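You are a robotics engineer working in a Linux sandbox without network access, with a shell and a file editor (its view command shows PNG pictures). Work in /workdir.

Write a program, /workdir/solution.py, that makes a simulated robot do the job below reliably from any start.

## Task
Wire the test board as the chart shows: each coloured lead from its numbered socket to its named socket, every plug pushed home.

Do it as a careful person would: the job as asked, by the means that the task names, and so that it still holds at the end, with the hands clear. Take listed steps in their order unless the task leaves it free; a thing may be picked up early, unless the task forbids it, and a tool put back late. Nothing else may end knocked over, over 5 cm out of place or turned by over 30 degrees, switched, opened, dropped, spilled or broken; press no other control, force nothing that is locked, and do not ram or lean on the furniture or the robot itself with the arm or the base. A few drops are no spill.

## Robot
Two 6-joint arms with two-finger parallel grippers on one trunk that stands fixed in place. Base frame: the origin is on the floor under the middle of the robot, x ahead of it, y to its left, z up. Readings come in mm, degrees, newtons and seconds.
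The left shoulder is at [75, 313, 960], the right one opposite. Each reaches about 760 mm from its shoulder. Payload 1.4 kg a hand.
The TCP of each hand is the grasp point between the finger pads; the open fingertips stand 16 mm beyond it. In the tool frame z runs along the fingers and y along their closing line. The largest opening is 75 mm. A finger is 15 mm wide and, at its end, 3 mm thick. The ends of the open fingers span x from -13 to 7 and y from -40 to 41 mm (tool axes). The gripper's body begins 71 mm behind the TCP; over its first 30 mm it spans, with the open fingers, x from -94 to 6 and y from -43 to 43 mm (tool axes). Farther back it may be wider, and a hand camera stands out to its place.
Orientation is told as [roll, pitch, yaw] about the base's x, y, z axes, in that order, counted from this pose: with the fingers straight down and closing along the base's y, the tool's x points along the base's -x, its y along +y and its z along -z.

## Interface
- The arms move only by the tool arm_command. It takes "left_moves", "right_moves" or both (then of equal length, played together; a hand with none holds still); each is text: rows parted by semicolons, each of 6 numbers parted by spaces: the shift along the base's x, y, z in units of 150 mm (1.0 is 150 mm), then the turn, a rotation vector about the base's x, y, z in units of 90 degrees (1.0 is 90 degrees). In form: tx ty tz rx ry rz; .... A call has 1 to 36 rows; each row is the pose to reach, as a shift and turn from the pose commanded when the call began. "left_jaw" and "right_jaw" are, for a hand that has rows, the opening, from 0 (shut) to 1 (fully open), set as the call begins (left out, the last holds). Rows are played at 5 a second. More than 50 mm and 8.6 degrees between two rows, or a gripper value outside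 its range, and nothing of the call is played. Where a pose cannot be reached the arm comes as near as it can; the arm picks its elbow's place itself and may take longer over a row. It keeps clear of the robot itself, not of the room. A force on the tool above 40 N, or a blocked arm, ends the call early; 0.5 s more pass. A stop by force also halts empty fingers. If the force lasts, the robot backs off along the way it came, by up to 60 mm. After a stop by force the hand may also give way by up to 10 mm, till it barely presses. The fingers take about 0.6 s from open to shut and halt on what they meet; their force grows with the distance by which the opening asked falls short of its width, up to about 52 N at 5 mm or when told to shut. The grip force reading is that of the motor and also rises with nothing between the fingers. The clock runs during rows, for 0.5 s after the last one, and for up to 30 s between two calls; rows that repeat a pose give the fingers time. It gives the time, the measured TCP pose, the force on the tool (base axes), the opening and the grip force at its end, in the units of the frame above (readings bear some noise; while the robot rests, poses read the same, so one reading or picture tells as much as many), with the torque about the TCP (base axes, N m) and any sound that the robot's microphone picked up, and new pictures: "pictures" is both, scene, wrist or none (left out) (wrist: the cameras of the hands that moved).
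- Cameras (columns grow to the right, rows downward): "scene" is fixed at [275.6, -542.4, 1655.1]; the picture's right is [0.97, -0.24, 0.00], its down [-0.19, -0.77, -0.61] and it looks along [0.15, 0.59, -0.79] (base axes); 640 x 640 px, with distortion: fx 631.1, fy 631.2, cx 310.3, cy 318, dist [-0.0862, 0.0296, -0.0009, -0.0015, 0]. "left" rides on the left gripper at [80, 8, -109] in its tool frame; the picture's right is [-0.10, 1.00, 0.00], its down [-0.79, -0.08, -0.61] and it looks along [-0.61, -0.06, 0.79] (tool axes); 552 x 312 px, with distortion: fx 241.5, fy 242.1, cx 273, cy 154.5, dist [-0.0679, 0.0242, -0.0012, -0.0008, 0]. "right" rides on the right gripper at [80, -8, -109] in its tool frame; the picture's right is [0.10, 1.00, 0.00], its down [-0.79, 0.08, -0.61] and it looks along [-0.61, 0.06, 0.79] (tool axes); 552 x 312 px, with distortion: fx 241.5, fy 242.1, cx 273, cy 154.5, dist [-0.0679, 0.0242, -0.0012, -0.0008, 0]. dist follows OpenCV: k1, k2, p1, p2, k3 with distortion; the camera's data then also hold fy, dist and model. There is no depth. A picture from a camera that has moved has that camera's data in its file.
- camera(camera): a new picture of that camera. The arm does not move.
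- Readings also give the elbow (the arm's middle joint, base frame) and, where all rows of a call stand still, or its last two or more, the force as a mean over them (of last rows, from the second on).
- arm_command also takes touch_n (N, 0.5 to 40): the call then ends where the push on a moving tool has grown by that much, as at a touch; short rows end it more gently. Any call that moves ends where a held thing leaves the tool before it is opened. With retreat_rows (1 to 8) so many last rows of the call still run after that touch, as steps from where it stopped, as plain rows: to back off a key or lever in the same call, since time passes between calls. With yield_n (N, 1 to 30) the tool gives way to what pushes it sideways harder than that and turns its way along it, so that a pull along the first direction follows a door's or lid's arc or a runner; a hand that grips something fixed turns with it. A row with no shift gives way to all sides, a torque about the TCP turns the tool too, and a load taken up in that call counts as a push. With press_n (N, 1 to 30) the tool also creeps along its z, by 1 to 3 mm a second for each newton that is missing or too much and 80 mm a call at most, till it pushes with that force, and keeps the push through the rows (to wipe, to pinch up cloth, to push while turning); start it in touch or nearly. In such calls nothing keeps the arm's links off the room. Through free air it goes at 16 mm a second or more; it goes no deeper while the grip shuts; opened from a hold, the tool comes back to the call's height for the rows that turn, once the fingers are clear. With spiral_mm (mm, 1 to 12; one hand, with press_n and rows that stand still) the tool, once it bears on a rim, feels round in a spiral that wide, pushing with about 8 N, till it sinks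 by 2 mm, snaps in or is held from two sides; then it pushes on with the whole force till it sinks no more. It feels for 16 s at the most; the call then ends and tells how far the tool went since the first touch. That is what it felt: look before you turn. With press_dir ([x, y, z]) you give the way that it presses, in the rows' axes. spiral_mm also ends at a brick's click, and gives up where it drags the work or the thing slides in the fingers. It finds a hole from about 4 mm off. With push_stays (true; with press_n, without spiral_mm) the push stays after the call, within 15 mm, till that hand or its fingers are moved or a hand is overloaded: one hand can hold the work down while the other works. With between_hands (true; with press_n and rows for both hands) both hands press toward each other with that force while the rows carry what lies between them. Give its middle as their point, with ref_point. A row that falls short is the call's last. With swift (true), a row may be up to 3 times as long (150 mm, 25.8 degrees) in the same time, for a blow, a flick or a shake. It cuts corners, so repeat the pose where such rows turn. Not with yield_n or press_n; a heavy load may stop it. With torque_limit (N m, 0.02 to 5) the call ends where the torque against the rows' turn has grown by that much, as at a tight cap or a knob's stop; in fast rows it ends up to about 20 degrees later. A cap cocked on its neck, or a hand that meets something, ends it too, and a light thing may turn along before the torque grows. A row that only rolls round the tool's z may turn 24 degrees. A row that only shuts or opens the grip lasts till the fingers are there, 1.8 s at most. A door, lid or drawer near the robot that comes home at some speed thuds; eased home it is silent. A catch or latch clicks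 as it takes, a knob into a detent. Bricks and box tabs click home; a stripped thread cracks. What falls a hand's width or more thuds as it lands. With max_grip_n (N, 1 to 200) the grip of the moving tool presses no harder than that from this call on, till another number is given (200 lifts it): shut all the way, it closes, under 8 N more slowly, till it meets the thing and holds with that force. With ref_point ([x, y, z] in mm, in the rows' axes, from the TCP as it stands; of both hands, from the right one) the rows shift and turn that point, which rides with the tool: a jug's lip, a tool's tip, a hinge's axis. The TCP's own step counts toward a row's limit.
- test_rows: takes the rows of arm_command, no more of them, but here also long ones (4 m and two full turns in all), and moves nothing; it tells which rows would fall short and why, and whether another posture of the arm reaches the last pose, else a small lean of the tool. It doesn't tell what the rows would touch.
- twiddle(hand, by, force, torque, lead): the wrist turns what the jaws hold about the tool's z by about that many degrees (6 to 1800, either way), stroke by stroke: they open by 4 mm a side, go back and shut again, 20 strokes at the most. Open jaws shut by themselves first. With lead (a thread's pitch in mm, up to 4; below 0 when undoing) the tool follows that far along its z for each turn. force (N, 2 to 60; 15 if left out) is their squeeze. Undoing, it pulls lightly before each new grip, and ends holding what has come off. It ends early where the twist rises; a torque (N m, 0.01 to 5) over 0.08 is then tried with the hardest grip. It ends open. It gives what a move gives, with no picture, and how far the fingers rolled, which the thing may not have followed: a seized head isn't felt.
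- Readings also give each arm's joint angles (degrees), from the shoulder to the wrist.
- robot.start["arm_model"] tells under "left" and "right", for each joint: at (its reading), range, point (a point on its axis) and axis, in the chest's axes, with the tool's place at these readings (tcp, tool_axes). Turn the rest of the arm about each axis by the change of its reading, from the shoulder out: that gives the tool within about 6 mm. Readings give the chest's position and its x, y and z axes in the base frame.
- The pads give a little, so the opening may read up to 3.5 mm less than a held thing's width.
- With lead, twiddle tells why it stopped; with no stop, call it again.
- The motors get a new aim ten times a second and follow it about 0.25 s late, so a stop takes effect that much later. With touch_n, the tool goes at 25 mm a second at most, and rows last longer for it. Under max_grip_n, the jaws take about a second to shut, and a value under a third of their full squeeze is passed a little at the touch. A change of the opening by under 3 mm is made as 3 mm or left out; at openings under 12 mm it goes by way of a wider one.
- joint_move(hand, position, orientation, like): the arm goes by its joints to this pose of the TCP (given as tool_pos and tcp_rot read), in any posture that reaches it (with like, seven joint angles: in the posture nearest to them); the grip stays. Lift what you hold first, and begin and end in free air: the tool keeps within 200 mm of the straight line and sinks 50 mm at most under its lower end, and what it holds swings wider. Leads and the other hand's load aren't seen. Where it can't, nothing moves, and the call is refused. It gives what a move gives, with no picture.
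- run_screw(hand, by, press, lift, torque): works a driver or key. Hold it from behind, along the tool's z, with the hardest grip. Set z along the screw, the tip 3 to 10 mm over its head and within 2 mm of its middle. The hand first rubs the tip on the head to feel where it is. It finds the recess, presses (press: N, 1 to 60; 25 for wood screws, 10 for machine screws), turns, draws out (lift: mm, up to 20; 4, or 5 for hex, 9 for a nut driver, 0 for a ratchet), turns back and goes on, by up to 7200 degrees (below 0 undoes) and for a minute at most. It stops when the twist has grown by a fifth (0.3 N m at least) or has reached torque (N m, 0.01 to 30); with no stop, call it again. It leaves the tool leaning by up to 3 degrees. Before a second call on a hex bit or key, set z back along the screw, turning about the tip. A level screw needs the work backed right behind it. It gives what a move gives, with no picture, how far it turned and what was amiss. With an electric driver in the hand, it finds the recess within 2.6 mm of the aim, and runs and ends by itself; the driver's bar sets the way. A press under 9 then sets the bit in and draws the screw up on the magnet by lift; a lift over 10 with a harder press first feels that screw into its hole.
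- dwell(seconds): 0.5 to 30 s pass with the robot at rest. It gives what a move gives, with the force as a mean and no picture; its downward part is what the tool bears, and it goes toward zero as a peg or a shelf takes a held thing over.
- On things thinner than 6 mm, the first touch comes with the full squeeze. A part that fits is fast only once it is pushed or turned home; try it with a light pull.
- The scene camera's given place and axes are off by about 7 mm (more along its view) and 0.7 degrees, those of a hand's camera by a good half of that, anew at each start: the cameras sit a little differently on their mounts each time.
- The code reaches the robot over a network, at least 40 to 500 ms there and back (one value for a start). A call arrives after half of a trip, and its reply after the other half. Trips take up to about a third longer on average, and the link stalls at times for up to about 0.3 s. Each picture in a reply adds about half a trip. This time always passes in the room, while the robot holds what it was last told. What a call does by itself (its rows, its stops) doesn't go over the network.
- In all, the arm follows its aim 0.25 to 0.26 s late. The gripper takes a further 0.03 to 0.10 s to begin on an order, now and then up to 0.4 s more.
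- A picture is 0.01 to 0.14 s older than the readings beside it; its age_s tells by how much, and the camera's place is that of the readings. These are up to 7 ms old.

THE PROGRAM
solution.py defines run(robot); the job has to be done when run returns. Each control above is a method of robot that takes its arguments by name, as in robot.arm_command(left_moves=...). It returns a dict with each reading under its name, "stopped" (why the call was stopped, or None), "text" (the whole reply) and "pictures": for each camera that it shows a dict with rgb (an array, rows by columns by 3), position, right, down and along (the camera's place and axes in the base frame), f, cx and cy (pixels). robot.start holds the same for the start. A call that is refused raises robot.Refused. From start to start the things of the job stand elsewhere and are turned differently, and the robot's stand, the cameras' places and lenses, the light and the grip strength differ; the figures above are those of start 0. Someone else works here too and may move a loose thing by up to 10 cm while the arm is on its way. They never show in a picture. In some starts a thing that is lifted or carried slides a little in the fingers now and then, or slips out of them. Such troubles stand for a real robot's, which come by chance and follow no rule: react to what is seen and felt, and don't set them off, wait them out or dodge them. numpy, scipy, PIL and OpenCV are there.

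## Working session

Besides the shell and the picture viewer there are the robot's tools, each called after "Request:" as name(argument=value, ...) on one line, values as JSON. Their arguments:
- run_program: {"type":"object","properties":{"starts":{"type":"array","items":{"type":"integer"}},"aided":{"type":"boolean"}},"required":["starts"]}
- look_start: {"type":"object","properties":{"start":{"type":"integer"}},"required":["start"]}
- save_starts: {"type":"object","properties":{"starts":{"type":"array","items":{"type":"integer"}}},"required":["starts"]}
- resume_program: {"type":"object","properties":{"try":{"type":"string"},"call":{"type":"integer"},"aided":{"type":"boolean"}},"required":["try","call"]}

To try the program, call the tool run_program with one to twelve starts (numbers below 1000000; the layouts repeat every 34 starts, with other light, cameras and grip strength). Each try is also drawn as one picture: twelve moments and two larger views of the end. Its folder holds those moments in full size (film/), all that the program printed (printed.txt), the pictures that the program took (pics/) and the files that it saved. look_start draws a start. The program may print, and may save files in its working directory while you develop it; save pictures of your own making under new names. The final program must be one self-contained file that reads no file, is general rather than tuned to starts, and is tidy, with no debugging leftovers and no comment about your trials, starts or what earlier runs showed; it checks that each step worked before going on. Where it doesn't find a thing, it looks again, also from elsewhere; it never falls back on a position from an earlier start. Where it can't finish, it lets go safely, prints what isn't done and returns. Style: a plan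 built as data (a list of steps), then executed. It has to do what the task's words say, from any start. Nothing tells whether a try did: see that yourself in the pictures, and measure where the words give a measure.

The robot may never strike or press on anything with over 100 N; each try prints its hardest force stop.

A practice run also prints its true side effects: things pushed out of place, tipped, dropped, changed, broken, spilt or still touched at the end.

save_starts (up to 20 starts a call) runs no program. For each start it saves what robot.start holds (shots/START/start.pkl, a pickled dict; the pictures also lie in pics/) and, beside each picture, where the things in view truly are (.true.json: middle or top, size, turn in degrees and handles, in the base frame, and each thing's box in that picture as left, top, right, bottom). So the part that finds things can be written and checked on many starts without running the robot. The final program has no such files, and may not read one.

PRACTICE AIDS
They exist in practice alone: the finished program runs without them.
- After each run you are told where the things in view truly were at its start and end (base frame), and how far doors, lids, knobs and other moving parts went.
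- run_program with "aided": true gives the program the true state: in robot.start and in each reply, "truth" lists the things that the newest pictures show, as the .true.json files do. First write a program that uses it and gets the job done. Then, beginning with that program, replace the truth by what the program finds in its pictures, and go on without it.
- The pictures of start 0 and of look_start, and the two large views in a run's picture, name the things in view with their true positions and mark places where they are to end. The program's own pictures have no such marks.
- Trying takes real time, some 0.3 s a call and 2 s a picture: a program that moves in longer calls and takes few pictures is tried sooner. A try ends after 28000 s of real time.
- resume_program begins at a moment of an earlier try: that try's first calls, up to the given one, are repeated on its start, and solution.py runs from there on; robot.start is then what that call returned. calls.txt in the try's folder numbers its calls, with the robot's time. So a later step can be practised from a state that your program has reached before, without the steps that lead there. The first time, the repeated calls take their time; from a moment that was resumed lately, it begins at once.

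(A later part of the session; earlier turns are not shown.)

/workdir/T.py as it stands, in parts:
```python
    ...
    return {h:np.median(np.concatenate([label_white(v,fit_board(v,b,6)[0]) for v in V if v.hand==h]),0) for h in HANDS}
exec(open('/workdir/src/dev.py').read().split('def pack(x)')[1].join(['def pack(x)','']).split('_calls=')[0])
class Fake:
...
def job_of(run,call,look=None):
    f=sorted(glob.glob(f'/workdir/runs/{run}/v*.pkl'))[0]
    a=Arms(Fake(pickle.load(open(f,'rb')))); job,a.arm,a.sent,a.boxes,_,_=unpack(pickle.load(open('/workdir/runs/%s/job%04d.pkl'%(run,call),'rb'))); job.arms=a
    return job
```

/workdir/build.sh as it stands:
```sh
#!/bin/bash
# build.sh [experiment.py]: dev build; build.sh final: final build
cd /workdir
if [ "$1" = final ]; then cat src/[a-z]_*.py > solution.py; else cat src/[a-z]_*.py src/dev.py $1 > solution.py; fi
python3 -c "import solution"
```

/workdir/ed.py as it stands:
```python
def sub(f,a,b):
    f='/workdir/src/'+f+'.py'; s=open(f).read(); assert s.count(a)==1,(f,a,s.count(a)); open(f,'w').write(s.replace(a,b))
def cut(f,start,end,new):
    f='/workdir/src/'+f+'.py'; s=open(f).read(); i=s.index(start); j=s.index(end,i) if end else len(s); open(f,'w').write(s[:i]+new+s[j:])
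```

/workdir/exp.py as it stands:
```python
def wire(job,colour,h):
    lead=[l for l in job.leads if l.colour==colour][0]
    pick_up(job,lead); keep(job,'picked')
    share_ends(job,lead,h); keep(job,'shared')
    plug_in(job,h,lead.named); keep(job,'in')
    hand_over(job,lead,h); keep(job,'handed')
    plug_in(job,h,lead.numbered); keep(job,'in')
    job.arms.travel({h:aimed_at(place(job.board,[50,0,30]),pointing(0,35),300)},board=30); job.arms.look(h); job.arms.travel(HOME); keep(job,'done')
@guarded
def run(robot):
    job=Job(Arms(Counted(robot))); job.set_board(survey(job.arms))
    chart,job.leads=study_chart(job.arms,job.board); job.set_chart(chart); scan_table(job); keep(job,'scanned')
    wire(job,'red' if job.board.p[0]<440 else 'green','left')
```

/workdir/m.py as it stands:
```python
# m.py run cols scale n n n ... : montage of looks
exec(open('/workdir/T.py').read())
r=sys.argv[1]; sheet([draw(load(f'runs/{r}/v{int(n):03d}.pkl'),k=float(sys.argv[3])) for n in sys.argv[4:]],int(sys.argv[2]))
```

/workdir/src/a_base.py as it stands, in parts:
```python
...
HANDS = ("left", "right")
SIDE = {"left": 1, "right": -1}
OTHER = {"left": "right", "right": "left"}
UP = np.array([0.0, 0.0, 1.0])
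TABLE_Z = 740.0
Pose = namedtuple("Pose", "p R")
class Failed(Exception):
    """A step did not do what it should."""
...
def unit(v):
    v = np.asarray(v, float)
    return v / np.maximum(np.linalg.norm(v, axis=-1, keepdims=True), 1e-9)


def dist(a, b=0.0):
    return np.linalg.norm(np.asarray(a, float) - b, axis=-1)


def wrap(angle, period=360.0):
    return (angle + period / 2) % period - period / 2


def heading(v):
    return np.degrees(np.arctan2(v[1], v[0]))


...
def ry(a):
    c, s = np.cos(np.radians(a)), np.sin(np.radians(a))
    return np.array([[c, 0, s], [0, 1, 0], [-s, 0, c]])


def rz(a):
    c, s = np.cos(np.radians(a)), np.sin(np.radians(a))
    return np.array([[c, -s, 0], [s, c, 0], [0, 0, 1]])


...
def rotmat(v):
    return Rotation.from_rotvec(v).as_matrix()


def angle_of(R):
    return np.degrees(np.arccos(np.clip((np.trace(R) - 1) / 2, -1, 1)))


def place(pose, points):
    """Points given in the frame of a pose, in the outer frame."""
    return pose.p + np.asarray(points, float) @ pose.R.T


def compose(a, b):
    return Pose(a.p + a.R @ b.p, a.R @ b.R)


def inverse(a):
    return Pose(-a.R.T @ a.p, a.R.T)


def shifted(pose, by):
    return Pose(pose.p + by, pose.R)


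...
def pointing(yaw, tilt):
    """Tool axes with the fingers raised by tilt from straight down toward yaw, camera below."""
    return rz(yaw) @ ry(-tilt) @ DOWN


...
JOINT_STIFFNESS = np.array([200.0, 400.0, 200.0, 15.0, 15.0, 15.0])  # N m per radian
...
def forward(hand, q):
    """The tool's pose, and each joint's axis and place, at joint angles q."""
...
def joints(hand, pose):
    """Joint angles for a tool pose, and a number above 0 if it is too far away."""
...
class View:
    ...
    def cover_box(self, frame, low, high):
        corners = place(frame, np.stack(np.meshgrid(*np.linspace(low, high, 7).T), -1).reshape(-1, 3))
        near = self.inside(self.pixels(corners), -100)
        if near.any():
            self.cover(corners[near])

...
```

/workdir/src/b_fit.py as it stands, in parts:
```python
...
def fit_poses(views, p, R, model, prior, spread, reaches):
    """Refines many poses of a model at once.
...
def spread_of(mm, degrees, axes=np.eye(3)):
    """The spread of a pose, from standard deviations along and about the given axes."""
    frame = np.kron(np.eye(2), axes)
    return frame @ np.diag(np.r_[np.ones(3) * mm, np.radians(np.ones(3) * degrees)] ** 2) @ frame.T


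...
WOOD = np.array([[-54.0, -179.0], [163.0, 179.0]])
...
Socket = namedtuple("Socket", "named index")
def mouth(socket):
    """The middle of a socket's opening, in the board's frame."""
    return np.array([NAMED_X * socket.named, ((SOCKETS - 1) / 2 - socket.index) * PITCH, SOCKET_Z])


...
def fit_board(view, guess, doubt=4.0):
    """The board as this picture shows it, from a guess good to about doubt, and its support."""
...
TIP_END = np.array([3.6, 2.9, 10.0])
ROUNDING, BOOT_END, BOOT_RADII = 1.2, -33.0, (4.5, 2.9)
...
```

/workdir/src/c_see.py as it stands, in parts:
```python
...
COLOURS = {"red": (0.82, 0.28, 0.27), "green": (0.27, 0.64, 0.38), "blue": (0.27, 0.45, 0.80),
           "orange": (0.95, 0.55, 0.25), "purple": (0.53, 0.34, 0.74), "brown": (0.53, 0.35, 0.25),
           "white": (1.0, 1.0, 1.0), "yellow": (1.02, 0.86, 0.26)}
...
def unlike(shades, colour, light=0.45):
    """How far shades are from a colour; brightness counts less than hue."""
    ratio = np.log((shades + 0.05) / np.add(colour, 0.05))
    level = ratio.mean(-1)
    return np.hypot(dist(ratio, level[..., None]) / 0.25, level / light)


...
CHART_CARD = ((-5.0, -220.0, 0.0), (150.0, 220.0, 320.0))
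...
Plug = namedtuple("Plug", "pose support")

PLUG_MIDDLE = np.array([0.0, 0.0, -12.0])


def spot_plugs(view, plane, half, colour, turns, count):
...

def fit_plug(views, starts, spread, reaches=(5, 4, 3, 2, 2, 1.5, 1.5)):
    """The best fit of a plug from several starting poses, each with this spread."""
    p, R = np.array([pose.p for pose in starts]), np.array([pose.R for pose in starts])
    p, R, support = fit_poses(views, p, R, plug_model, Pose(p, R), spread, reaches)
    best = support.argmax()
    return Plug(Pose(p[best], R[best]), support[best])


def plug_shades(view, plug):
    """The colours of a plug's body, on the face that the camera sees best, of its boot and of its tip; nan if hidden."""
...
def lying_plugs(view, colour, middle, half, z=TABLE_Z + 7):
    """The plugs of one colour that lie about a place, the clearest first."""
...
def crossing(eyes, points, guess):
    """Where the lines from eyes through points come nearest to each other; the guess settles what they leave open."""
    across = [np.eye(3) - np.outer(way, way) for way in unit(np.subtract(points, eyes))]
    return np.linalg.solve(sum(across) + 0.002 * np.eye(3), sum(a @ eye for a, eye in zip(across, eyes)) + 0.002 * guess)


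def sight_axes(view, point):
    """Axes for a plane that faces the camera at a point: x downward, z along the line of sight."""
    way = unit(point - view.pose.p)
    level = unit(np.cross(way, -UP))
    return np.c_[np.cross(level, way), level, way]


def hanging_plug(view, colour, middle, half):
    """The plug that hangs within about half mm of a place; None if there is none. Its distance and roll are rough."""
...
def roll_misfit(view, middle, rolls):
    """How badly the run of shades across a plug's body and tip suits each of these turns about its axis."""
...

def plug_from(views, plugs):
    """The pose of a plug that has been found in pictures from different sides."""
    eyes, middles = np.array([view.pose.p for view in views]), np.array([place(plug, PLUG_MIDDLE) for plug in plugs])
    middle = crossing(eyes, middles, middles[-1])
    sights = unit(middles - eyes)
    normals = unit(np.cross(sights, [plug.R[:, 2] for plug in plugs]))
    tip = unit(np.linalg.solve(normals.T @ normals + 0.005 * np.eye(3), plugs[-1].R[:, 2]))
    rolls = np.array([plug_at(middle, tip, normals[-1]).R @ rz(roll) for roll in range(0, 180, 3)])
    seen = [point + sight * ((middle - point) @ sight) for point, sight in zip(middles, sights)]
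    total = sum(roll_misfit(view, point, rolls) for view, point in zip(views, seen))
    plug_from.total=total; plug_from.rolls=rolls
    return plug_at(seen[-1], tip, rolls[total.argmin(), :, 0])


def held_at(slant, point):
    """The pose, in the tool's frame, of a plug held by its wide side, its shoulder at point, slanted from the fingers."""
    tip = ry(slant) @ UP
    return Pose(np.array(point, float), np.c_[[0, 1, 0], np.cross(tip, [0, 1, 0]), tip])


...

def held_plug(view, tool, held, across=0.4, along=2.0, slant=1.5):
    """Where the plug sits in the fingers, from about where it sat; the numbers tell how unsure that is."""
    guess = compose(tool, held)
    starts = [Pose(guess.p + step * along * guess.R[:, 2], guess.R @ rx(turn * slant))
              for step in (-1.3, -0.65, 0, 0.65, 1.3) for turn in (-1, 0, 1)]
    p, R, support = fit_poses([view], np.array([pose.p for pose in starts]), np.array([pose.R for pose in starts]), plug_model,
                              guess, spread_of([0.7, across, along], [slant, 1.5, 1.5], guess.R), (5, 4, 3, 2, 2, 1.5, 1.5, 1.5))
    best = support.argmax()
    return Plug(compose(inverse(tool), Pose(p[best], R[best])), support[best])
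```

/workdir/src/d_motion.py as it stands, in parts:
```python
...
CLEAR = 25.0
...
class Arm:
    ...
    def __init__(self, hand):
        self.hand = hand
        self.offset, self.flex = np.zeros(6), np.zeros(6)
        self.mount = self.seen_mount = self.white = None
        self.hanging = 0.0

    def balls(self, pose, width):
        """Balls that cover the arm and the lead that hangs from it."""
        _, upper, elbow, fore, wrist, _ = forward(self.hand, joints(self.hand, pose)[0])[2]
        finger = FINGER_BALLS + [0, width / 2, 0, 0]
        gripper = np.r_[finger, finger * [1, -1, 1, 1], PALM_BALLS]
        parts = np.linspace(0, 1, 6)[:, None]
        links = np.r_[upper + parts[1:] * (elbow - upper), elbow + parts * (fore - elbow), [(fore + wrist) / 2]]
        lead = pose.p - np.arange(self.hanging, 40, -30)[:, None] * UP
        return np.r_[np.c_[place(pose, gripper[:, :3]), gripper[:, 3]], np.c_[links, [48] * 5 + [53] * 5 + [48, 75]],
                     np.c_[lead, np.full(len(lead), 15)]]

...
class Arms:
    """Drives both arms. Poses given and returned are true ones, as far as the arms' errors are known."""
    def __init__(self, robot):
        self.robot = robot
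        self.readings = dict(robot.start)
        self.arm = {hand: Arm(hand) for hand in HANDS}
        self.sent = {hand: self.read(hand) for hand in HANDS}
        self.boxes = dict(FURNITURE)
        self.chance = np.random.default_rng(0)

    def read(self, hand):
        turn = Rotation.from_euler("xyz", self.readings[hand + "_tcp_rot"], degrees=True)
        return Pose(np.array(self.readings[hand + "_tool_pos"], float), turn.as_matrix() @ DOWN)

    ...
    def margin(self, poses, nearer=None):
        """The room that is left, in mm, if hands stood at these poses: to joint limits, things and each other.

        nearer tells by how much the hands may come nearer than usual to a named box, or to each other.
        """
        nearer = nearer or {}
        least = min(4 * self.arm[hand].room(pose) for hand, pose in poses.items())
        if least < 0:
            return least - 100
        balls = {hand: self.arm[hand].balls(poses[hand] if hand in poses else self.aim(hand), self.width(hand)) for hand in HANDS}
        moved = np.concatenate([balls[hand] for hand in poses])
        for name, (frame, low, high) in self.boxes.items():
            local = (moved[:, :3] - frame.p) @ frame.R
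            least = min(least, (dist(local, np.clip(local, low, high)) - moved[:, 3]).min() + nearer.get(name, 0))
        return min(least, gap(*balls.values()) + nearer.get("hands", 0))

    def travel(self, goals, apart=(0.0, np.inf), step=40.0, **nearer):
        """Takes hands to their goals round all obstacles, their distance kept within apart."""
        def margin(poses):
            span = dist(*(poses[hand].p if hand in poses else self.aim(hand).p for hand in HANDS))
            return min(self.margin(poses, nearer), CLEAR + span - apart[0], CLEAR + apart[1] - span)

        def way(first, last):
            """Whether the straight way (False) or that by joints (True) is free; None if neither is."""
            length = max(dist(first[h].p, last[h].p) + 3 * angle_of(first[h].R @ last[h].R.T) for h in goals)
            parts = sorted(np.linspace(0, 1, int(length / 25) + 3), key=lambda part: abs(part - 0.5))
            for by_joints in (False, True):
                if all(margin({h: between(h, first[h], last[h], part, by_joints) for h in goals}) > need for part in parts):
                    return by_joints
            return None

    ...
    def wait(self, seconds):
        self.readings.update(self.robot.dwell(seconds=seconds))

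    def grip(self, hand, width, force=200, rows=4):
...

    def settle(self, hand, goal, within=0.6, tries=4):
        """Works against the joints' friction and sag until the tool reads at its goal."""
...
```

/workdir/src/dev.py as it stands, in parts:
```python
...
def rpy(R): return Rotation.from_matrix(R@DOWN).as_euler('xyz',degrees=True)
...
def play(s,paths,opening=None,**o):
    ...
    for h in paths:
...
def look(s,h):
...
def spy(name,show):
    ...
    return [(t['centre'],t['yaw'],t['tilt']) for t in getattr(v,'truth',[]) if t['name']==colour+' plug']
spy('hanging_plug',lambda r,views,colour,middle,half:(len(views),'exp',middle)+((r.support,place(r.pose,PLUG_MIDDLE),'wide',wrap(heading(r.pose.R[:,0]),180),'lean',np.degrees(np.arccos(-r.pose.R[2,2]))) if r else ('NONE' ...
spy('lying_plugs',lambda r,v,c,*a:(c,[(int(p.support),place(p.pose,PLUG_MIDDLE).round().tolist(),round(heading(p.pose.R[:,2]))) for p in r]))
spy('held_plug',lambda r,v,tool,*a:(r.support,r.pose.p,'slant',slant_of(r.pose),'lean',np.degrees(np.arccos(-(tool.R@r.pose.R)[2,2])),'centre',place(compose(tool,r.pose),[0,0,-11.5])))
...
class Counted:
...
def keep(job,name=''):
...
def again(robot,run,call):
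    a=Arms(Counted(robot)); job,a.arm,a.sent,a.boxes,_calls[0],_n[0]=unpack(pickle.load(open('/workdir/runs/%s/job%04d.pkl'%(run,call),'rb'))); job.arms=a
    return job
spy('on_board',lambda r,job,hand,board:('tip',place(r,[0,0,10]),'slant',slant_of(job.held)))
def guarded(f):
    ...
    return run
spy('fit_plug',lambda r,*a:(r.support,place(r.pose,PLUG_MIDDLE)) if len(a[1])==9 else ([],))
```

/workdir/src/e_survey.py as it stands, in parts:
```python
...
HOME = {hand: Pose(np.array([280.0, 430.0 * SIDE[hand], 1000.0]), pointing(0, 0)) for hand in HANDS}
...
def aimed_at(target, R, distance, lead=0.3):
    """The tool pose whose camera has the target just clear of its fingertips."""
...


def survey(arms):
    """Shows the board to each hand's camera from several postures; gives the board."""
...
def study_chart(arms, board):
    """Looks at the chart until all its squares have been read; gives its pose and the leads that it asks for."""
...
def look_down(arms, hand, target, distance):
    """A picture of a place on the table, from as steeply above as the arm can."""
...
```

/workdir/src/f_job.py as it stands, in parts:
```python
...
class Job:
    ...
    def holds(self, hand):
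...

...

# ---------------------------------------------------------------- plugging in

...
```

```bash
cd /workdir; cat > t2.py <<'E'
from ed import *
# ---- seeing
cut('c_see','def plug_from(','def held_at(','''def plug_from(views, plugs, wide, sureness):
    """The pose of a plug that was found in pictures from different sides, and how sure its roll is.

    wide is the way that its wider side is thought to run, with that sureness.
    """
    eyes, middles = np.array([view.pose.p for view in views]), np.array([place(plug, PLUG_MIDDLE) for plug in plugs])
    middle = crossing(eyes, middles, middles[-1])
    sights = unit(middles - eyes)
    normals = unit(np.cross(sights, [plug.R[:, 2] for plug in plugs]))
    tip = unit(np.linalg.solve(normals.T @ normals + 0.005 * np.eye(3), plugs[-1].R[:, 2]))
    angles = np.arange(0, 180, 3)
    rolls = np.array([plug_at(middle, tip, wide).R @ rz(angle) for angle in angles])
    seen = [point + sight * ((middle - point) @ sight) for point, sight in zip(middles, sights)]
    misfit = sureness * np.sin(np.radians(angles)) ** 2 + sum(roll_misfit(*pair, rolls) for pair in zip(views, seen))
    best = misfit.argmin()
    return plug_at(seen[-1], tip, rolls[best, :, 0]), misfit[np.abs(wrap(angles - angles[best], 180)) > 45].min() - misfit[best]


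def plug_near(view, guess, colour, doubt, depth=None, turn=3.0):
    """The plug within about doubt of a guess, or None. It lies at the guess's height, unless a doubt in depth is given."""
    axes = sight_axes(view, guess.p) if depth else np.eye(3)
    steps = np.linspace(-doubt, doubt, 2 * int(np.ceil(doubt / 3.5)) + 1)
    p = guess.p + np.array(list(itertools.product(steps, steps, (0,)))) @ axes.T
    R = np.tile(guess.R, (len(p), 1, 1))
    p, R, support = fit_poses([view], p, R, plug_model, Pose(p, R), spread_of([3, 3, depth or 1], turn, axes), PLUG_REACHES)
    for k in np.argsort(-support)[:8]:
        body, boot, _ = plug_shades(view, Pose(p[k], R[k]))
        if support[k] > 20 and unlike(body, COLOURS[colour], 0.8) < 1.8 and not boot.min() > 0.5 * body.max() + 0.1:
            return Plug(Pose(p[k], R[k]), support[k])
    return None


''')
sub('c_see','PLUG_MIDDLE = np.array([0.0, 0.0, -12.0])\n','PLUG_MIDDLE = np.array([0.0, 0.0, -12.0])\nPLUG_REACHES = (5, 4, 3, 2, 2, 1.5, 1.5)\n')
sub('c_see','reaches=(5, 4, 3, 2, 2, 1.5, 1.5)):','reaches=PLUG_REACHES):')
s=open('src/c_see.py').read(); s=s[:s.index('def held_at(')]+'''def held_plug(view, tool, held, across=0.4, along=2.0, slant=1.5):
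    """Where the plug sits in the fingers, from about where it sat; the numbers tell how unsure that is."""
    guess = compose(tool, held)
    closing = tool.R[:, 1]
    axes = np.c_[closing, np.cross(guess.R[:, 2], closing), guess.R[:, 2]]
    steps, turns = (np.linspace(-1.3, 1.3, 2 * int(doubt / size) + 3) * doubt for doubt, size in ((along, 2), (slant, 5)))
    p, R = (np.array(part) for part in zip(*((guess.p + step * axes[:, 2], rotmat(np.radians(turn) * closing) @ guess.R)
                                             for step in steps for turn in turns)))
    p, R, support = fit_poses([view], p, R, plug_model, guess, spread_of([0.7, across, along], [slant, 1.5, 1.5], axes), PLUG_REACHES)
    best = support.argmax()
    return Plug(compose(inverse(tool), Pose(p[best], R[best])), support[best])
'''
open('src/c_see.py','w').write(s)
# ---- motion
sub('d_motion','''        self.hanging = 0.0
''','''        self.hanging = np.zeros(3)  # from the fingers to the free end of a lead
''')
sub('d_motion','''        lead = pose.p - np.arange(self.hanging, 40, -30)[:, None] * UP
''','''        lead = pose.p + np.arange(dist(self.hanging), 70, -30)[:, None] * unit(self.hanging)
''')
sub('d_motion','''        self.chance = np.random.default_rng(0)
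''','''        self.slack = lambda poses: np.inf  # of whatever ties the hands
        self.chance = np.random.default_rng(0)
''')
sub('d_motion','''        balls = {hand: self.arm[hand].balls(poses[hand] if hand in poses else self.aim(hand), self.width(hand)) for hand in HANDS}
''','''        both = {hand: poses[hand] if hand in poses else self.aim(hand) for hand in HANDS}
        least = min(least, self.slack(both))
        balls = {hand: self.arm[hand].balls(both[hand], self.width(hand)) for hand in HANDS}
''')
cut('d_motion','    def travel(','        def way(','''    def travel(self, goals, step=40.0, **nearer):
        """Takes hands to their goals round all obstacles."""
        def margin(poses):
            return self.margin(poses, nearer)

''')
E
python3 t2.py
python3 - <<'E'
s=open('/workdir/src/f_job.py').read()
ins=s[s.index('# ---------------------------------------------------------------- plugging in'):]
new='''

# ---------------------------------------------------------------- holding a plug
# A hold is the plug's pose in the tool's frame. The plugging hand holds a plug by its neck, the helper by its
# front, so that one can pass it to the other. A hold by the rear only serves to pass it to the helper.

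PAD_CORNERS = np.array([(5.5, 0, -15), (5.5, 0, 16), (-8, 0, 16), (-13, 0, 6), (-26.5, 0, -14.5)])
PAD = np.concatenate([np.linspace(a, b, 30) for a, b in zip(PAD_CORNERS, PAD_CORNERS[1:])])
PAD_MIDDLE = np.array([-2.5, 0.0, 11.0])
GRIP_FORCE = 30.0
WIDE_SIDE, NARROW_SIDE = (14.3, 16.3), (12.4, 14.3)  # the opening that is read
WIDTHS = {"neck": WIDE_SIDE, "rear": (12.4, 21.0), "front": (8.5, 16.3)}


def hold_by(part, slant, depth):
    """The hold with the plug's tip slanted from the fingers toward the camera, and the fingertips depth past its axis."""
    tip = ry(slant) @ UP
    R = np.c_[[0, 1, 0], np.cross(tip, [0, 1, 0]), tip]
    past, along = PAD @ R[:, 1] * np.sign(slant), PAD @ tip
    axis = past.max() - depth
    near = np.abs(past - axis) < 3
    shoulder = along[near].min() + 5 if part == "front" else along[near].max() + 10
    return Pose(R @ [0, axis * np.sign(slant), shoulder], R)


def slant_of(hold):
    return np.degrees(np.arctan2(hold.R[0, 2], hold.R[2, 2]))


def squared(hold):
    """A hold as the shut fingers make it: the plug midway between them and flat against their pads."""
    tip = unit(hold.R[:, 2] * [1, 0, 1])
    wide = np.array([0.0, np.sign(hold.R[1, 0]), 0.0])
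    return Pose(hold.p * [1, 0, 1], np.c_[wide, np.cross(tip, wide), tip])


def grasp_of(plug, hold, flip=0):
    """The tool pose that has a plug, or that plug turned by flip about its axis, in a hold."""
    return compose(Pose(plug.p, plug.R @ rz(flip)), inverse(hold))


HOLDS = {"neck": hold_by("neck", 50, 8), "front": hold_by("front", 88, 6)}


# ---------------------------------------------------------------- the job's state

BOARD_BOX = ((WOOD[0, 0], WOOD[0, 1], -15.0), (WOOD[1, 0], WOOD[1, 1], 55.0))
UPRIGHT = np.array([[0.0, 1.0, 0.0], [1.0, 0.0, 0.0], [0.0, 0.0, -1.0]])  # a seated plug's axes in the board's frame
CABLE_LENGTH, BEND_RADIUS = 309.0, 18.0


class Job:
    """The bench as it was found, and how far the work has got."""

    def __init__(self, arms):
        self.arms = arms
        self.board = self.chart = self.leads = None
        self.views = []  # pictures of the table
        self.grips = {}  # for each hand that holds the lead in work: by which part of a plug
        self.holds = {}  # and how
        self.anchor = None  # the socket that holds its other end
        self.seated = set()
        arms.slack = self.slack

    def set_board(self, board):
        self.board = board
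        self.arms.boxes["board"] = (board, *BOARD_BOX)

    def set_chart(self, chart):
        self.chart = chart
        self.arms.boxes["chart"] = (chart, *CHART_CARD)

    def board_in(self, view):
        """The board as a picture shows it, which takes out what is left of that arm's errors."""
        seen, support = fit_board(view, self.board, 2.5)
        if support < 60:
            raise Failed("the board is not where it was")
        return seen

    def plug_at(self, socket):
        return compose(self.board, Pose(mouth(socket), UPRIGHT))

    def plug_of(self, hand):
        return compose(self.arms.pose(hand), self.holds[hand])

    def slack(self, poses):
        """How much of the cable is to spare with the hands at these poses."""
        ends = [compose(poses[hand], hold) for hand, hold in self.holds.items()]
        ends += [self.plug_at(self.anchor)] if self.anchor else []
        if len(ends) < 2:
            return np.inf
        span = place(ends[1], BOOT_END * UP) - place(ends[0], BOOT_END * UP)
        bends = np.arccos(np.clip([-ends[0].R[:, 2] @ unit(span), ends[1].R[:, 2] @ unit(span)], -1, 1))
        return CABLE_LENGTH - dist(span) - BEND_RADIUS * (bends - np.sin(bends)).sum()

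    def has_plug(self, hand, part):
        low, high = WIDTHS[part]
        return low < self.arms.width(hand) < high

    def check_grips(self):
        for hand, part in self.grips.items():
            if not self.has_plug(hand, part):
                raise Failed(f"the plug has slipped in the {hand} hand")

    def move(self, goals, **options):
        if not self.arms.move(goals, **options):
            raise Failed("a move was stopped")
        self.check_grips()

    def travel(self, goals, step=30.0, **nearer):
        self.arms.travel(goals, step, **nearer)
        self.check_grips()

    def take(self, hand, part, plug):
        """Shuts a hand on a plug, and tells whether it has it."""
        hold = squared(compose(inverse(self.arms.pose(hand)), plug))
        width = self.arms.grip(hand, 0.0, GRIP_FORCE, 7)
        if self.has_plug(hand, part):
            on_edge = NARROW_SIDE[0] < width < NARROW_SIDE[1]
            self.grips[hand], self.holds[hand] = part, Pose(hold.p, hold.R @ rz(90 * on_edge))
        return hand in self.grips

    def let_go(self, hand, width=34.0, back=0.0):
        self.grips.pop(hand, None)
        self.holds.pop(hand, None)
        self.arms.arm[hand].hanging = np.zeros(3)
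        self.arms.grip(hand, width)
        if back:
            self.arms.move({hand: backed(self.arms.aim(hand), back)}, step=18)

    def watch(self, hand, **doubts):
        """Looks how the plug sits in a hand; gives the picture."""
        view = self.arms.look(hand)
        plug = held_plug(view, self.arms.pose(hand), self.holds[hand], **doubts)
        if plug.support < 15:
            raise Failed("the plug is not where it was in the fingers")
        self.holds[hand] = plug.pose
        return view


def backed(pose, by):
    return shifted(pose, -by * pose.R[:, 2])


def turned(pose, angle, about):
    """A pose swung about the vertical through a point."""
    return Pose(about + rz(angle) @ (pose.p - about), rz(angle) @ pose.R)


def facing(hand, point, turn, tilt, roll=0.0):
    """A tool pose at a point, its fingers turned by turn from straight away from the shoulder, toward the other arm."""
    return Pose(np.array(point, float), pointing(heading(point - shoulder(hand)) - SIDE[hand] * turn, tilt) @ rz(roll))


def liked(options):
    """Options that begin with their cost, the cheapest first and without it."""
    return [rest for _, *rest in sorted(options, key=lambda option: option[0])]


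def strain(arms, hand, pose):
    """A cost for a pose: how near it is to the joints' limits, and how far from where the arm is."""
    room = arms.arm[hand].room(pose)
    if room < 3:
        return np.inf
    return 2 * max(25 - room, 0) + dist(joints(hand, pose)[0], joints(hand, arms.aim(hand))[0]) / 8


def reach_in(job, hand, grasp, by):
    """Goes the last of the way to a grasp, from by before it, allowing for the arm's sag."""
    arms = job.arms
    job.move({hand: shifted(grasp, arms.aim(hand).p - arms.pose(hand).p)}, step=by / 3, rest=2)
    arms.settle(hand, grasp, 1.0, 2)


# ---------------------------------------------------------------- picking a lead off the table

def table_view(job, hand, target, distance):
    view = look_down(job.arms, hand, np.r_[target[:2], TABLE_Z], distance)
    view.cover_box(job.board, BOARD_BOX[0], np.r_[BOARD_BOX[1][:2], 20])
    view.cover_box(job.chart, CHART_CARD[0], np.r_[0, CHART_CARD[1][1:]])
    return view


def scan_table(job):
    """Takes pictures of the table on both sides of the board."""
    job.views = []
    for hand in HANDS:
        for x in (-130, 20, 170):
            job.views.append(table_view(job, hand, place(job.board, [x, SIDE[hand] * 250, 0]), 300))
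        job.arms.travel({hand: HOME[hand]})


def side_of(job, point):
    return "left" if point[1] > job.board.p[1] else "right"


def last_seen(job, colour):
    """Where the pictures of the table show a plug of this colour, the clearest first."""
    plugs = [plug for view in job.views for plug in lying_plugs(view, colour, place(job.board, [30, 0, 0]), (330, 480))]
    return [plug.pose.p for plug in sorted(plugs, key=lambda plug: -plug.support)]


def find_lying(job, colour):
    """The plugs of a lead on the table, as they lie now."""
    for fresh in (False, True):
        if fresh:
            scan_table(job)
        for point in last_seen(job, colour)[:2]:
            hand = side_of(job, point)
            job.arms.travel({OTHER[hand]: HOME[OTHER[hand]]})
            plugs = lying_plugs(table_view(job, hand, point, 240), colour, point, (150, 150))
            if plugs:
                return [plug.pose for plug in plugs[:2]]
    raise Failed(f"the {colour} lead was not found")


def level(plug):
    """A lying plug's pose made exactly flat, its y up."""
    tip = unit(plug.R[:, 2] * [1, 1, 0])
    return plug_at(place(plug, PLUG_MIDDLE), tip, np.cross(UP, tip))


def table_grasp(plug, part, slant, skew):
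    """The tool pose that takes a lying plug, with the fingers turned by skew from square to it."""
    grasp = grasp_of(level(plug), hold_by(part, slant, 4.5), 180 * (slant > 0))
    return turned(grasp, skew, place(grasp, PAD_MIDDLE))


def plan_pick(job, hand, plugs, part):
    """Which plug to take and how; a hold by the front needs fingers that are nearly square to the plug."""
    exact = part == "front"
    slants = (-65, -75, -60, -85, 90, 100, 110, 80) + (() if exact else (-55, -50, -44, 120, 130, 136))
    skews = (0, 6, -6, 12, -12) if exact else (0, 12, -12, 24, -24, 35, -35, 42, -42)
    ways = liked((3 * slants.index(slant) + abs(skew) + 2 * k, plug, slant, skew)
                 for k, plug in enumerate(plugs) for slant in slants for skew in skews)
    grasps = [table_grasp(plug, part, slant, skew) for plug, slant, skew in ways]
    on = job.arms.best(([{hand: grasp}, {hand: above(grasp)}] for grasp in grasps), enough=16, table=20, board=15)[0][hand]
    return next(way for way, grasp in zip(ways, grasps) if grasp is on)


def above(grasp):
    return shifted(backed(grasp, 35), 20 * UP)


def grip_lying(job, hand, colour, part, plug, slant, skew):
    """Takes a plug where it lies."""
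    arms = job.arms
    arms.grip(hand, 30.0 + abs(skew) / 3, rows=1)
    arms.travel({hand: above(table_grasp(plug, part, slant, skew))})
    for doubt in (7, 2):
        closer = plug_near(arms.look(hand), plug, colour, doubt)
        if not closer:
            raise Failed(f"the {colour} lead is not where it was seen")
        plug = closer.pose
        grasp = table_grasp(plug, part, slant, skew)
        if doubt > 2:
            job.move({hand: shifted(grasp, 18 * UP)}, step=20, rest=3)
    arms.settle(hand, shifted(grasp, 18 * UP), 1.0, 1)
    reach_in(job, hand, grasp, 18)
    if not job.take(hand, part, turned(plug, skew, place(grasp, PAD_MIDDLE))):
        raise Failed(f"the {colour} plug was missed")


def bring_nearer(job, hand, colour, plugs):
    """Moves a plug to where the hand can take it squarely."""
    arms = job.arms
    grip_lying(job, hand, colour, "rear", *plan_pick(job, hand, plugs, "rear"))
    start, plug = arms.aim(hand), job.plug_of(hand)
    options = []
    for x, y, turn in itertools.product((-20, 20, -60), (260, 300), range(-60, 61, 15)):
        there = np.r_[place(job.board, [x, SIDE[hand] * y, 0])[:2], plug.p[2]]
        laid = Pose(there, rz(turn) @ plug.R)
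        options.append((abs(turn) + strain(arms, hand, table_grasp(laid, "front", -65, 0)), grasp_of(laid, job.holds[hand])))
    goal = arms.best(([{hand: pose}] for pose, in liked(options)), enough=16, table=20, board=15)[0][hand]
    job.move({hand: shifted(start, 40 * UP)}, step=15)
    job.move({hand: shifted(goal, 40 * UP)}, step=20)
    job.move({hand: shifted(goal, 2 * UP)}, step=12, rest=1)
    job.let_go(hand, back=50)
    plugs = lying_plugs(table_view(job, hand, goal.p, 240), colour, goal.p, (150, 150))
    if not plugs:
        raise Failed(f"the {colour} lead is not where it was laid")
    return [plug.pose for plug in plugs[:2]]


def pick_up(job, lead, plugging):
    """Takes a lead by one plug and lifts it straight up, so that any other that lies across it drops off."""
    arms, plugs = job.arms, find_lying(job, lead.colour)
    hand = side_of(job, plugs[0].p)
    part = "rear" if hand == plugging else "front"
    try:
        way = plan_pick(job, hand, plugs, part)
    except Failed:
        way = plan_pick(job, hand, bring_nearer(job, hand, lead.colour, plugs), part)
    grip_lying(job, hand, lead.colour, part, *way)
    start = arms.aim(hand)
    job.move({hand: shifted(start, 60 * UP)}, step=12)
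    for z in (1000.0, 1270.0):
        tops = [np.r_[start.p[:2] + share * (shoulder(hand) - start.p)[:2], z] for share in (0, 0.1, 0.2, -0.2, 0.3, -0.4)]
        job.travel(*arms.best([{hand: pose}] for top in tops for pose in easy_on_cable(job, hand, top, -UP)[:3]), step=25)
    arms.arm[hand].hanging = -LEAD_LENGTH * UP


# ---------------------------------------------------------------- passing a plug from hand to hand

LEAD_LENGTH = 365.0  # from the fingers to the plug that hangs from them
STAGE_Z = 1320.0


def stage(job, holder):
    """Where the lead is hung from: between the arms, high over the board."""
    return np.array([420.0, SIDE[holder] * 30.0, STAGE_Z])


def bend(job, hand, pose, way):
    """How far the cable has to bend, from a hand at this pose, to run a given way."""
    return np.degrees(np.arccos(np.clip(-pose.R @ job.holds[hand].R[:, 2] @ unit(way), -1, 1)))


def easy_on_cable(job, hand, point, way, turns=range(-60, 61, 20)):
    """Poses of a hand at a point, first the easy ones in which its cable leaves the given way."""
    poses = [facing(hand, point, *angles) for angles in itertools.product(turns, (20, 40, 60, 80, 95, 110), range(-180, 180, 30))]
    costs = [(strain(job.arms, hand, pose) + bend(job, hand, pose, way) / 2, pose) for pose in poses]
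    return [pose for pose, in liked(option for option in costs if option[0] < np.inf)]


def meeting(job, taker, part, points, tail):
    """Poses of both hands in which the taker has the giver's plug at one of some points, its cable leaving about toward tail."""
    arms, giver = job.arms, OTHER[taker]
    given, wanted = job.holds[giver], HOLDS[part]
    flips = [flip for flip in (0, 180) if (given.R @ rz(flip))[2, 1] * wanted.R[2, 1] < 0.3]
    axes = [rz(azimuth) @ ry(180 + lean) @ rz(roll) for lean in range(0, 181, 15) for roll in range(0, 360, 15)
            for azimuth in (range(0, 360, 30) if lean % 180 else (0,))]
    options = []
    for rank, point in enumerate(points):
        for R in axes:
            plug = Pose(point, R)
            hold = grasp_of(plug, given)
            if hold.R[:, 2] @ (point - shoulder(giver)) > 0 and arms.arm[giver].room(hold) > 3:
                cost = 3 * rank + np.degrees(np.arccos(np.clip(-R[:, 2] @ tail, -1, 1))) / 2 + strain(arms, giver, hold)
                options += [(cost + strain(arms, taker, grasp), hold, grasp) for flip in flips for grasp in [grasp_of(plug, wanted, flip)]]
        if sum(option[0] < 80 for option in options) > 20:
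            break
    return arms.best(([{giver: hold, taker: backed(grasp, by)} for by in (0, 70)]
                      for hold, grasp in liked(option for option in options if option[0] < np.inf)), hands=40)[0]


def hand_over(job, colour, taker, part, points, tail):
    """One hand takes the plug that the other holds, which then lets go."""
    arms, giver = job.arms, OTHER[taker]
    job.watch(giver, across=1.5, along=3.0, slant=8.0)
    arms.grip(taker, 30.0, rows=1)
    poses = meeting(job, taker, part, points, tail)
    job.travel({giver: poses[giver], taker: backed(poses[taker], 70)}, step=25)
    job.watch(giver, slant=4.0)
    for shift in (0.0, 2.0, 4.0):
        plug = job.plug_of(giver)
        flip = min((0, 180), key=lambda flip: angle_of(grasp_of(plug, HOLDS[part], flip).R @ poses[taker].R.T))
        for doubt, depth, by in ((14, 4.0, 25), (3, 2.0, 0)):
            seen = plug_near(arms.look(taker), plug, colour, doubt, depth, 2.0)
            if not seen:
                raise Failed("the plug was not seen in the other hand")
            plug = seen.pose
            grasp = grasp_of(backed(plug, shift if part == "neck" else -shift), HOLDS[part], flip)
            if by:
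                job.move({taker: backed(grasp, by)}, step=20, rest=3)
        reach_in(job, taker, grasp, 25)
        if job.take(taker, part, plug):
            hanging = arms.arm[giver].hanging
            job.let_go(giver, back=70)
            arms.arm[taker].hanging = hanging
            return job.check_grips()
        job.let_go(taker, 30.0, back=60)
    raise Failed("the plug could not be handed over")


def give_to_helper(job, lead, plugging):
    top = stage(job, plugging)
    hand_over(job, lead.colour, OTHER[plugging], "front", [top * [1, 0, 1] - [x, 0, z] for z in (60, 120) for x in (0, 40)], -UP)


def take_from_helper(job, lead, plugging):
    anchor, s = job.plug_at(lead.named).p, SIDE[plugging]
    points = [anchor + [x, y, z] for x in (-100, -60, -140, -20) for y in range(-160, 161, 40) for z in (190, 160, 130)]
    points = sorted((point for point in points if dist(point, anchor) < 240), key=lambda point: dist(point, [440, 20 * s, 1000]))
    hand_over(job, lead.colour, plugging, "neck", points[:12], UP)
    job.travel({OTHER[plugging]: HOME[OTHER[plugging]]})


# ---------------------------------------------------------------- catching the hanging end

def hanging_grasps(job, hand, plug):
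    """Tool poses that take a hanging plug by its neck, each after its cost."""
    return [(strain(job.arms, hand, grasp), grasp) for flip in (0, 180) for grasp in [grasp_of(plug, HOLDS["neck"], flip)]]


def hanging_end(job, holder, pose):
    """How the free plug of a lead without kinks would hang from a hand at this pose."""
    upper = compose(pose, job.holds[holder])
    tail = -upper.R[:, 2]
    angle = np.radians(bend(job, holder, pose, -UP))
    wide = rotmat(angle * unit(np.cross(tail, -UP))) @ upper.R[:, 0]
    droop = BEND_RADIUS * (unit(tail * [1, 1, 0]) * (1 - np.cos(angle)) + (angle - np.sin(angle)) * UP)
    return plug_at(place(upper, BOOT_END * UP) + droop - (CABLE_LENGTH + 10) * UP, -UP, wide)


def hang_lead(job, hand):
    """The helper hangs the lead where the plugging hand can best take its other plug; gives that plug's likely pose."""
    arms, holder = job.arms, OTHER[hand]
    options = []
    for rank, pose in enumerate(easy_on_cable(job, holder, stage(job, holder), -UP, range(-60, 81, 15))[:60]):
        options += [(cost + rank / 2, pose, grasp) for cost, grasp in hanging_grasps(job, hand, hanging_end(job, holder, pose))]
    poses = arms.best([{holder: pose, hand: backed(grasp, 120)}] for pose, grasp in liked(options))[0]
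    job.travel(poses)
    return hanging_end(job, holder, poses[holder]), heading(poses[hand].R[:, 2])


def face_hanging(job, hand, middle, yaws, back):
    """Turns a hand's camera on a place in the air, along one of these headings; gives that heading."""
    poses = (Pose(middle - R @ [-3, 0, back], R) for tilt in (70, 80, 58) for yaw in yaws for R in [pointing(yaw, tilt)])
    goal = job.arms.best([{hand: pose}] for pose in poses)[0]
    job.travel(goal)
    return heading(goal[hand].R[:, 2])


def still_plug(job, hand, colour, middle, half):
    """Watches a hanging plug until it has stopped swinging; gives the last picture and the plug, or None for it."""
    sights = []
    for count in range(14):
        view = job.arms.look(hand)
        plug = hanging_plug(view, colour, middle, half)
        if not plug:
            break
        sights.append(unit(place(plug.pose, PLUG_MIDDLE) - view.pose.p))
        if count % 2 == 0:
            time.sleep(job.arms.chance.uniform(0, 0.4))
        elif dist(*sights[-2:]) * dist(plug.pose.p, view.pose.p) < 1.2:
            break
        else:
            job.arms.wait(5.0)
    return view, plug


def find_hanging(job, hand, colour, guess, sureness, half, yaw):
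    """Finds a hanging plug from two sides, and how sure its roll is; the hand ends facing it about along yaw."""
    middle, turns = place(guess, PLUG_MIDDLE), SIDE[hand] * np.array([40, -40, 28, -28, 55, -55])
    for attempt in range(3):
        first_yaw = face_hanging(job, hand, middle, yaw + np.roll(turns, -attempt), 55 + half)
        view, first = still_plug(job, hand, colour, middle, half)
        if first:
            near = place(first.pose, PLUG_MIDDLE)
            yaws = [yaw + turn for turn in (0, 10, -10, 20, -20, 35, -35) if abs(wrap(yaw + turn - first_yaw)) > 24]
            face_hanging(job, hand, near, yaws, 60)
            views = [view, job.arms.look(hand)]
            second = hanging_plug(views[1], colour, near, 25)
            if second:
                return plug_from(views, [first.pose, second.pose], guess.R[:, 0], sureness)
        half += 20
    raise Failed("the hanging plug was not found")


def line_up(job, hand, plug):
    """Has the helper turn and shift the hanging lead, if need be, so that the plug can be taken.

    Gives where the plug should be then, the pose to take it in, and whether it was moved.
    """
    arms, holder = job.arms, OTHER[hand]
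    top, options = arms.aim(holder), []
    for swing, x, y in itertools.product(range(-120, 121, 10), (0, 50, -40), (0, 50, -50)):
        by = np.array([x, y, 15.0 if top.p[2] < STAGE_Z + 5 else -15.0]) * any((swing, x, y))
        pose, moved = (shifted(turned(thing, swing, top.p), by) for thing in (top, plug))
        cost = strain(arms, holder, pose) + dist(by) / 5 + 30 * by.any()
        options += [(cost + more, pose, moved, grasp, by.any()) for more, grasp in hanging_grasps(job, hand, moved)]
    options = liked(option for option in options if option[0] < np.inf)
    arms.arm[holder].hanging = np.zeros(3)
    poses = arms.best([{holder: pose, hand: backed(grasp, by)} for by in (0, 60)] for pose, _, grasp, _ in options)[0]
    _, moved, grasp, changed = next(option for option in options if option[0] is poses[holder])
    arms.arm[holder].hanging = place(plug, PLUG_MIDDLE) - top.p
    if changed:
        job.travel({holder: poses[holder], hand: backed(poses[hand], 100)}, step=20, hands=15)
        arms.arm[holder].hanging = place(moved, PLUG_MIDDLE) - poses[holder].p
    return moved, poses[hand], changed


def catch(job, lead, hand):
    """The plugging hand takes the plug that hangs from the helper, across the wide side of its neck."""
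    arms, holder = job.arms, OTHER[hand]
    arms.arm[holder].hanging = -LEAD_LENGTH * UP
    arms.grip(hand, 40.0, rows=1)
    plug, yaw = hang_lead(job, hand)
    sureness, half = 2.0, 60
    for _ in range(7):
        plug, sureness = find_hanging(job, hand, lead.colour, plug, min(sureness, 6.0), half, yaw)
        plug, grasp, changed = line_up(job, hand, plug)
        yaw, half = heading(grasp.R[:, 2]), 30
        if changed:
            continue
        job.travel({hand: backed(grasp, 60)}, hands=25)
        job.move({hand: backed(grasp, 28)}, step=20, rest=3)
        closer = plug_near(arms.look(hand), plug, lead.colour, 6, 1.0)
        if closer:
            grasp, plug = compose(compose(closer.pose, inverse(plug)), grasp), closer.pose
            reach_in(job, hand, grasp, 28)
            if job.take(hand, "neck", plug):
                arms.arm[holder].hanging = np.zeros(3)
                return job.move({holder: shifted(arms.aim(holder), -50 * UP)})
            if NARROW_SIDE[0] < arms.width(hand) < NARROW_SIDE[1]:
                plug, sureness = Pose(plug.p, plug.R @ rz(90)), 6.0
        job.let_go(hand, 40.0, back=60)
    raise Failed("the hanging plug could not be taken")


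# ---------------------------------------------------------------- plugging in

TIP_LENGTH = TIP_END[2]


def pressing(hand, pose, force):
    """The aim that makes the soft joints put this force on the fingertips without giving way."""
    q = joints(hand, pose)[0]
    tool, axes, places = forward(hand, q)
    torque = (axes * np.cross(place(tool, [-6, 0, 12]) - places, force)).sum(1) / 1000
    return forward(hand, q + np.degrees(torque / JOINT_STIFFNESS))[0]


def tool_for(board, tip, hold):
    """The tool pose that has the held plug upright, the end of its tip at this point of the board."""
    return grasp_of(compose(board, Pose(tip + TIP_LENGTH * UP, UPRIGHT)), hold, 180 * (hold.R[1, 0] < 0))


def carry(job, hand, poses):
    """Takes the plugging hand to the first of its poses; the helper, if it holds the lead, stays within reach of them all."""
    arms, helper, goals = job.arms, OTHER[hand], {hand: poses[0]}
    if helper in job.grips:
        offsets = [(-40, 60, 250), (-40, 110, 220), (0, 110, 220), (-60, 160, 180), (-20, 190, 160), (-90, 190, 140)]
        points = [poses[-1].p + [x, SIDE[helper] * y, z] for x, y, z in offsets]
        goals[helper] = arms.best(([{helper: other, hand: pose} for pose in poses] for point in points
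                                   for other in easy_on_cable(job, helper, point, poses[0].p + 60 * UP - point)[:8]),
                                  enough=min(CLEAR, 4 * arms.arm[hand].room(*poses)) - 1, board=100, stand=25)[0][helper]
    job.travel(goals, step=25, board=30, stand=25)


def on_board(job, hand, board):
    return compose(inverse(board), job.plug_of(hand))


def plug_in(job, hand, socket):
    """Finds the socket's opening with the tip, pushes the plug home and lets go of it."""
    arms, hole, board = job.arms, mouth(socket), job.board
    carry(job, hand, [tool_for(board, hole + z * UP, job.holds[hand]) for z in (45, -TIP_LENGTH)])
    for attempt, miss in enumerate((0.0, 0.0, 2.0, -2.0, 4.0, -4.0)):
        job.move({hand: tool_for(board, hole + 8 * UP, job.holds[hand])}, step=12, rest=2)
        board = job.board_in(job.watch(hand, across=1.5 if attempt == 0 else 0.4, slant=4.0))
        for height in (4.0, 1.5):
            goal = tool_for(board, hole + [miss, 0, height], job.holds[hand])
            arms.settle(hand, goal, 0.0, 1)
        aim = shifted(arms.aim(hand), (goal.p - arms.pose(hand).p) * [1, 1, 0] - 5.5 * UP)
        rub = [(0, 0), (0, 0), (1, 0), (2, 0), (2, 0), (0, 1), (-2, 0), (-3, 0), (-3, 0), (0, -1), (2, 0), (0, 0), (0, 0), (0, 0)]
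        arms.play({hand: [pressing(hand, aim, board.R @ [x, y, -2.0]) for x, y in rub]})
        board = job.board_in(arms.look(hand))
        tip = place(on_board(job, hand, board), TIP_LENGTH * UP) - hole
        if tip[2] < -1.5 and dist(tip[:2]) < 3.5:
            break
        job.move({hand: shifted(arms.pose(hand), 9 * UP)}, step=10)
    else:
        raise Failed("the plug did not find its socket")
    aim = shifted(arms.pose(hand), -9 * UP)
    for force in (10, 15, 19, 23, 27, 31, 35):
        job.move({hand: pressing(hand, aim, -force * UP)}, step=15, rest=3)
        if "snap" in arms.readings["text"]:
            break
    else:
        raise Failed("the plug did not snap home")
    job.move({hand: pressing(hand, arms.pose(hand), -3 * UP)}, step=20, rest=2)
    job.seated.add(socket)
    job.anchor = None if job.anchor else socket
    job.let_go(hand, 28.0, back=80)
'''
open('/workdir/src/f_job.py','w').write(new)
d=open('/workdir/src/dev.py').read()
import re
a=d.index("spy('hanging_plug'"); b=d.index("spy('lying_plugs'")
d=d[:a]+'''def desc(p): return (place(p,PLUG_MIDDLE),'wide',round(wrap(heading(p.R[:,0]),180)),'lean',round(np.degrees(np.arccos(-p.R[2,2]))))
spy('hanging_plug',lambda r,view,colour,middle,half:('exp',middle)+((r.support,place(r.pose,PLUG_MIDDLE)) if r else ('NONE',)))
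spy('plug_from',lambda r,v,p,wide,s:desc(r[0])+('sure',r[1],'prior',round(wrap(heading(wide),180)),s))
spy('plug_near',lambda r,v,g,*a:(r.support,'d',r.pose.p-g.p,'turn',angle_of(r.pose.R@g.R.T))+desc(r.pose) if r else ('NONE',))
spy('plan_pick',lambda r,job,hand,plugs,part:(hand,part,r[0].p,r[1:]))
spy('meeting',lambda r,job,taker,*a:sum([(h,r[h].p,rpy(r[h].R),job.arms.arm[h].room(r[h])) for h in HANDS],())+('margin',job.arms.margin(r,dict(hands=40))))
'''+d[b:]
d=d.replace("'slant',slant_of(job.held)","'slant',slant_of(job.holds[hand])")
d=d.replace("job.arms=a\n    return job","job.arms=a; a.slack=job.slack\n    return job")
a=d.index("spy('fit_plug'")
d=d[:a]+'''def wire(job,colour,h):
    lead=[l for l in job.leads if l.colour==colour][0]; B=OTHER[h]
    if lead.named not in job.seated:
        if not job.grips: pick_up(job,lead,h); keep(job,'picked')
        if B not in job.grips: give_to_helper(job,lead,h); keep(job,'given')
        if h not in job.grips: catch(job,lead,h); keep(job,'caught')
        plug_in(job,h,lead.named); keep(job,'in')
    if lead.numbered not in job.seated:
        if h not in job.grips: take_from_helper(job,lead,h); keep(job,'handed')
        plug_in(job,h,lead.numbered); keep(job,'in')
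        job.arms.travel({h:aimed_at(place(job.board,[50,0,30]),pointing(0,35),300)},board=30); job.arms.look(h); job.arms.travel(HOME); keep(job,'done')
def old(robot,run,call):
    job=again(robot,run,call); job.holds={}; job.anchor=None
    for a in job.arms.arm.values(): a.hanging=np.zeros(3)
    return job
'''
open('/workdir/src/dev.py','w').write(d)
t=open('/workdir/T.py').read().replace("job.arms=a\n    return job","job.arms=a; a.slack=job.slack\n    return job")
open('/workdir/T.py','w').write(t)
E
cat > t.py <<'E'
exec(open('T.py').read())
job=job_of('027_start0',44); arms=job.arms; job.holds={}; job.anchor=None
for a in arms.arm.values(): a.hanging=np.zeros(3)
print(HOLDS)
for part,s in(('front',-65),('front',90),('rear',-65),('rear',-44)): print(part,s,hold_by(part,s,4.5).p)
for h in HANDS: arms.readings[h+'_gripper_width']=20
def show(r,t): print('  %.1fs'%(time.time()-t),[(h,r[h].p,rpy(r[h].R),round(arms.arm[h].room(r[h]))) for h in HANDS],round(arms.margin(r,dict(hands=40))),'tail',-compose(r[g],job.holds[g]).R[:,2])
g='left'; job.holds={g:hold_by('rear',-65,4.5)}; top=stage(job,g); t=time.time(); arms.arm[g].hanging=-365*UP
show(meeting(job,'right','front',[top * [1, 0, 1] - [x, 0, z] for z in (60, 120) for x in (0, 40)],-UP),t); arms.arm[g].hanging=0*UP
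g='right'
for hold in (hold_by('front',-65,4.5),HOLDS['front']):
  for idx in (0,3):
    job.holds={g:hold}; job.anchor=Socket(True,idx); anchor=job.plug_at(job.anchor).p; s=1; t=time.time()
    points = [anchor + [x, y, z] for x in (-100, -60, -140, -20) for y in range(-160, 161, 40) for z in (190, 160, 130)]
    points = sorted((point for point in points if dist(point, anchor) < 240), key=lambda point: dist(point, [440, 20 * s, 1000]))
    show(meeting(job,'left','neck',points[:12],UP),t)
E
python3 t.py
```

```text
{'neck': Pose(p=array([12.7,  0. , 22.9]), R=array([[ 0. , -0.6,  0.8],
       [ 1. ,  0. ,  0. ],
       [ 0. ,  0.8,  0.6]])), 'front': Pose(p=array([-7.6,  0. , 10. ]), R=array([[ 0., -0.,  1.],
       [ 1.,  0.,  0.],
       [ 0.,  1.,  0.]]))}
front -65 [ 1.9  0.  12.7]
front 90 [-6.6  0.  11.5]
rear -65 [-16.6   0.   21.3]
rear -44 [-9.6  0.  25.2]
  1.1s [('left', array([ 395.9,   11.9, 1263.2]), array([-76.4,  -6.3,  24.2]), 47), ('right', array([ 427.2,   -9.9, 1257.3]), array([-105. ,   -0.5,  178.1]), 26)] 49 tail [-1.  0.  0.]
  0.5s [('left', array([507.3,  59.4, 961.5]), array([  0., -50., -75.]), 49), ('right', array([512.9,  38.5, 940.6]), array([  0.,  65., -75.]), 17)] 33 tail [-0.  0.  1.]
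  0.3s [('left', array([428.5,  53.4, 991.5]), array([  0., -50., -75.]), 52), ('right', array([434.1,  32.5, 970.6]), array([  0.,  65., -75.]), 11)] 35 tail [-0.  0.  1.]
  0.5s [('left', array([509.7,  65.8, 958.2]), array([  0., -65., -90.]), 26), ('right', array([509.7,  38.6, 932.7]), array([  0., -73.,  90.]), 26)] 48 tail [0.  0.3 1. ]
  0.4s [('left', array([434. ,  59. , 988.6]), array([-16.1, -62.1, -76.6]), 27), ('right', array([430.2,  32.7, 962.3]), array([ 26.7, -73.2,  63.5]), 27)] 45 tail [0.1 0.2 1. ]
```

```bash
cd /workdir; cat > exp.py <<'E'
@guarded
def run(robot):
    job=Job(Arms(Counted(robot))); job.set_board(survey(job.arms))
    chart,job.leads=study_chart(job.arms,job.board); job.set_chart(chart); scan_table(job); keep(job,'scanned')
    order=('red','green') if job.board.p[0]<440 else ('green','red')
    for c in order: wire(job,c,'left')
E
./build.sh exp.py
```

```text
(no output)
```

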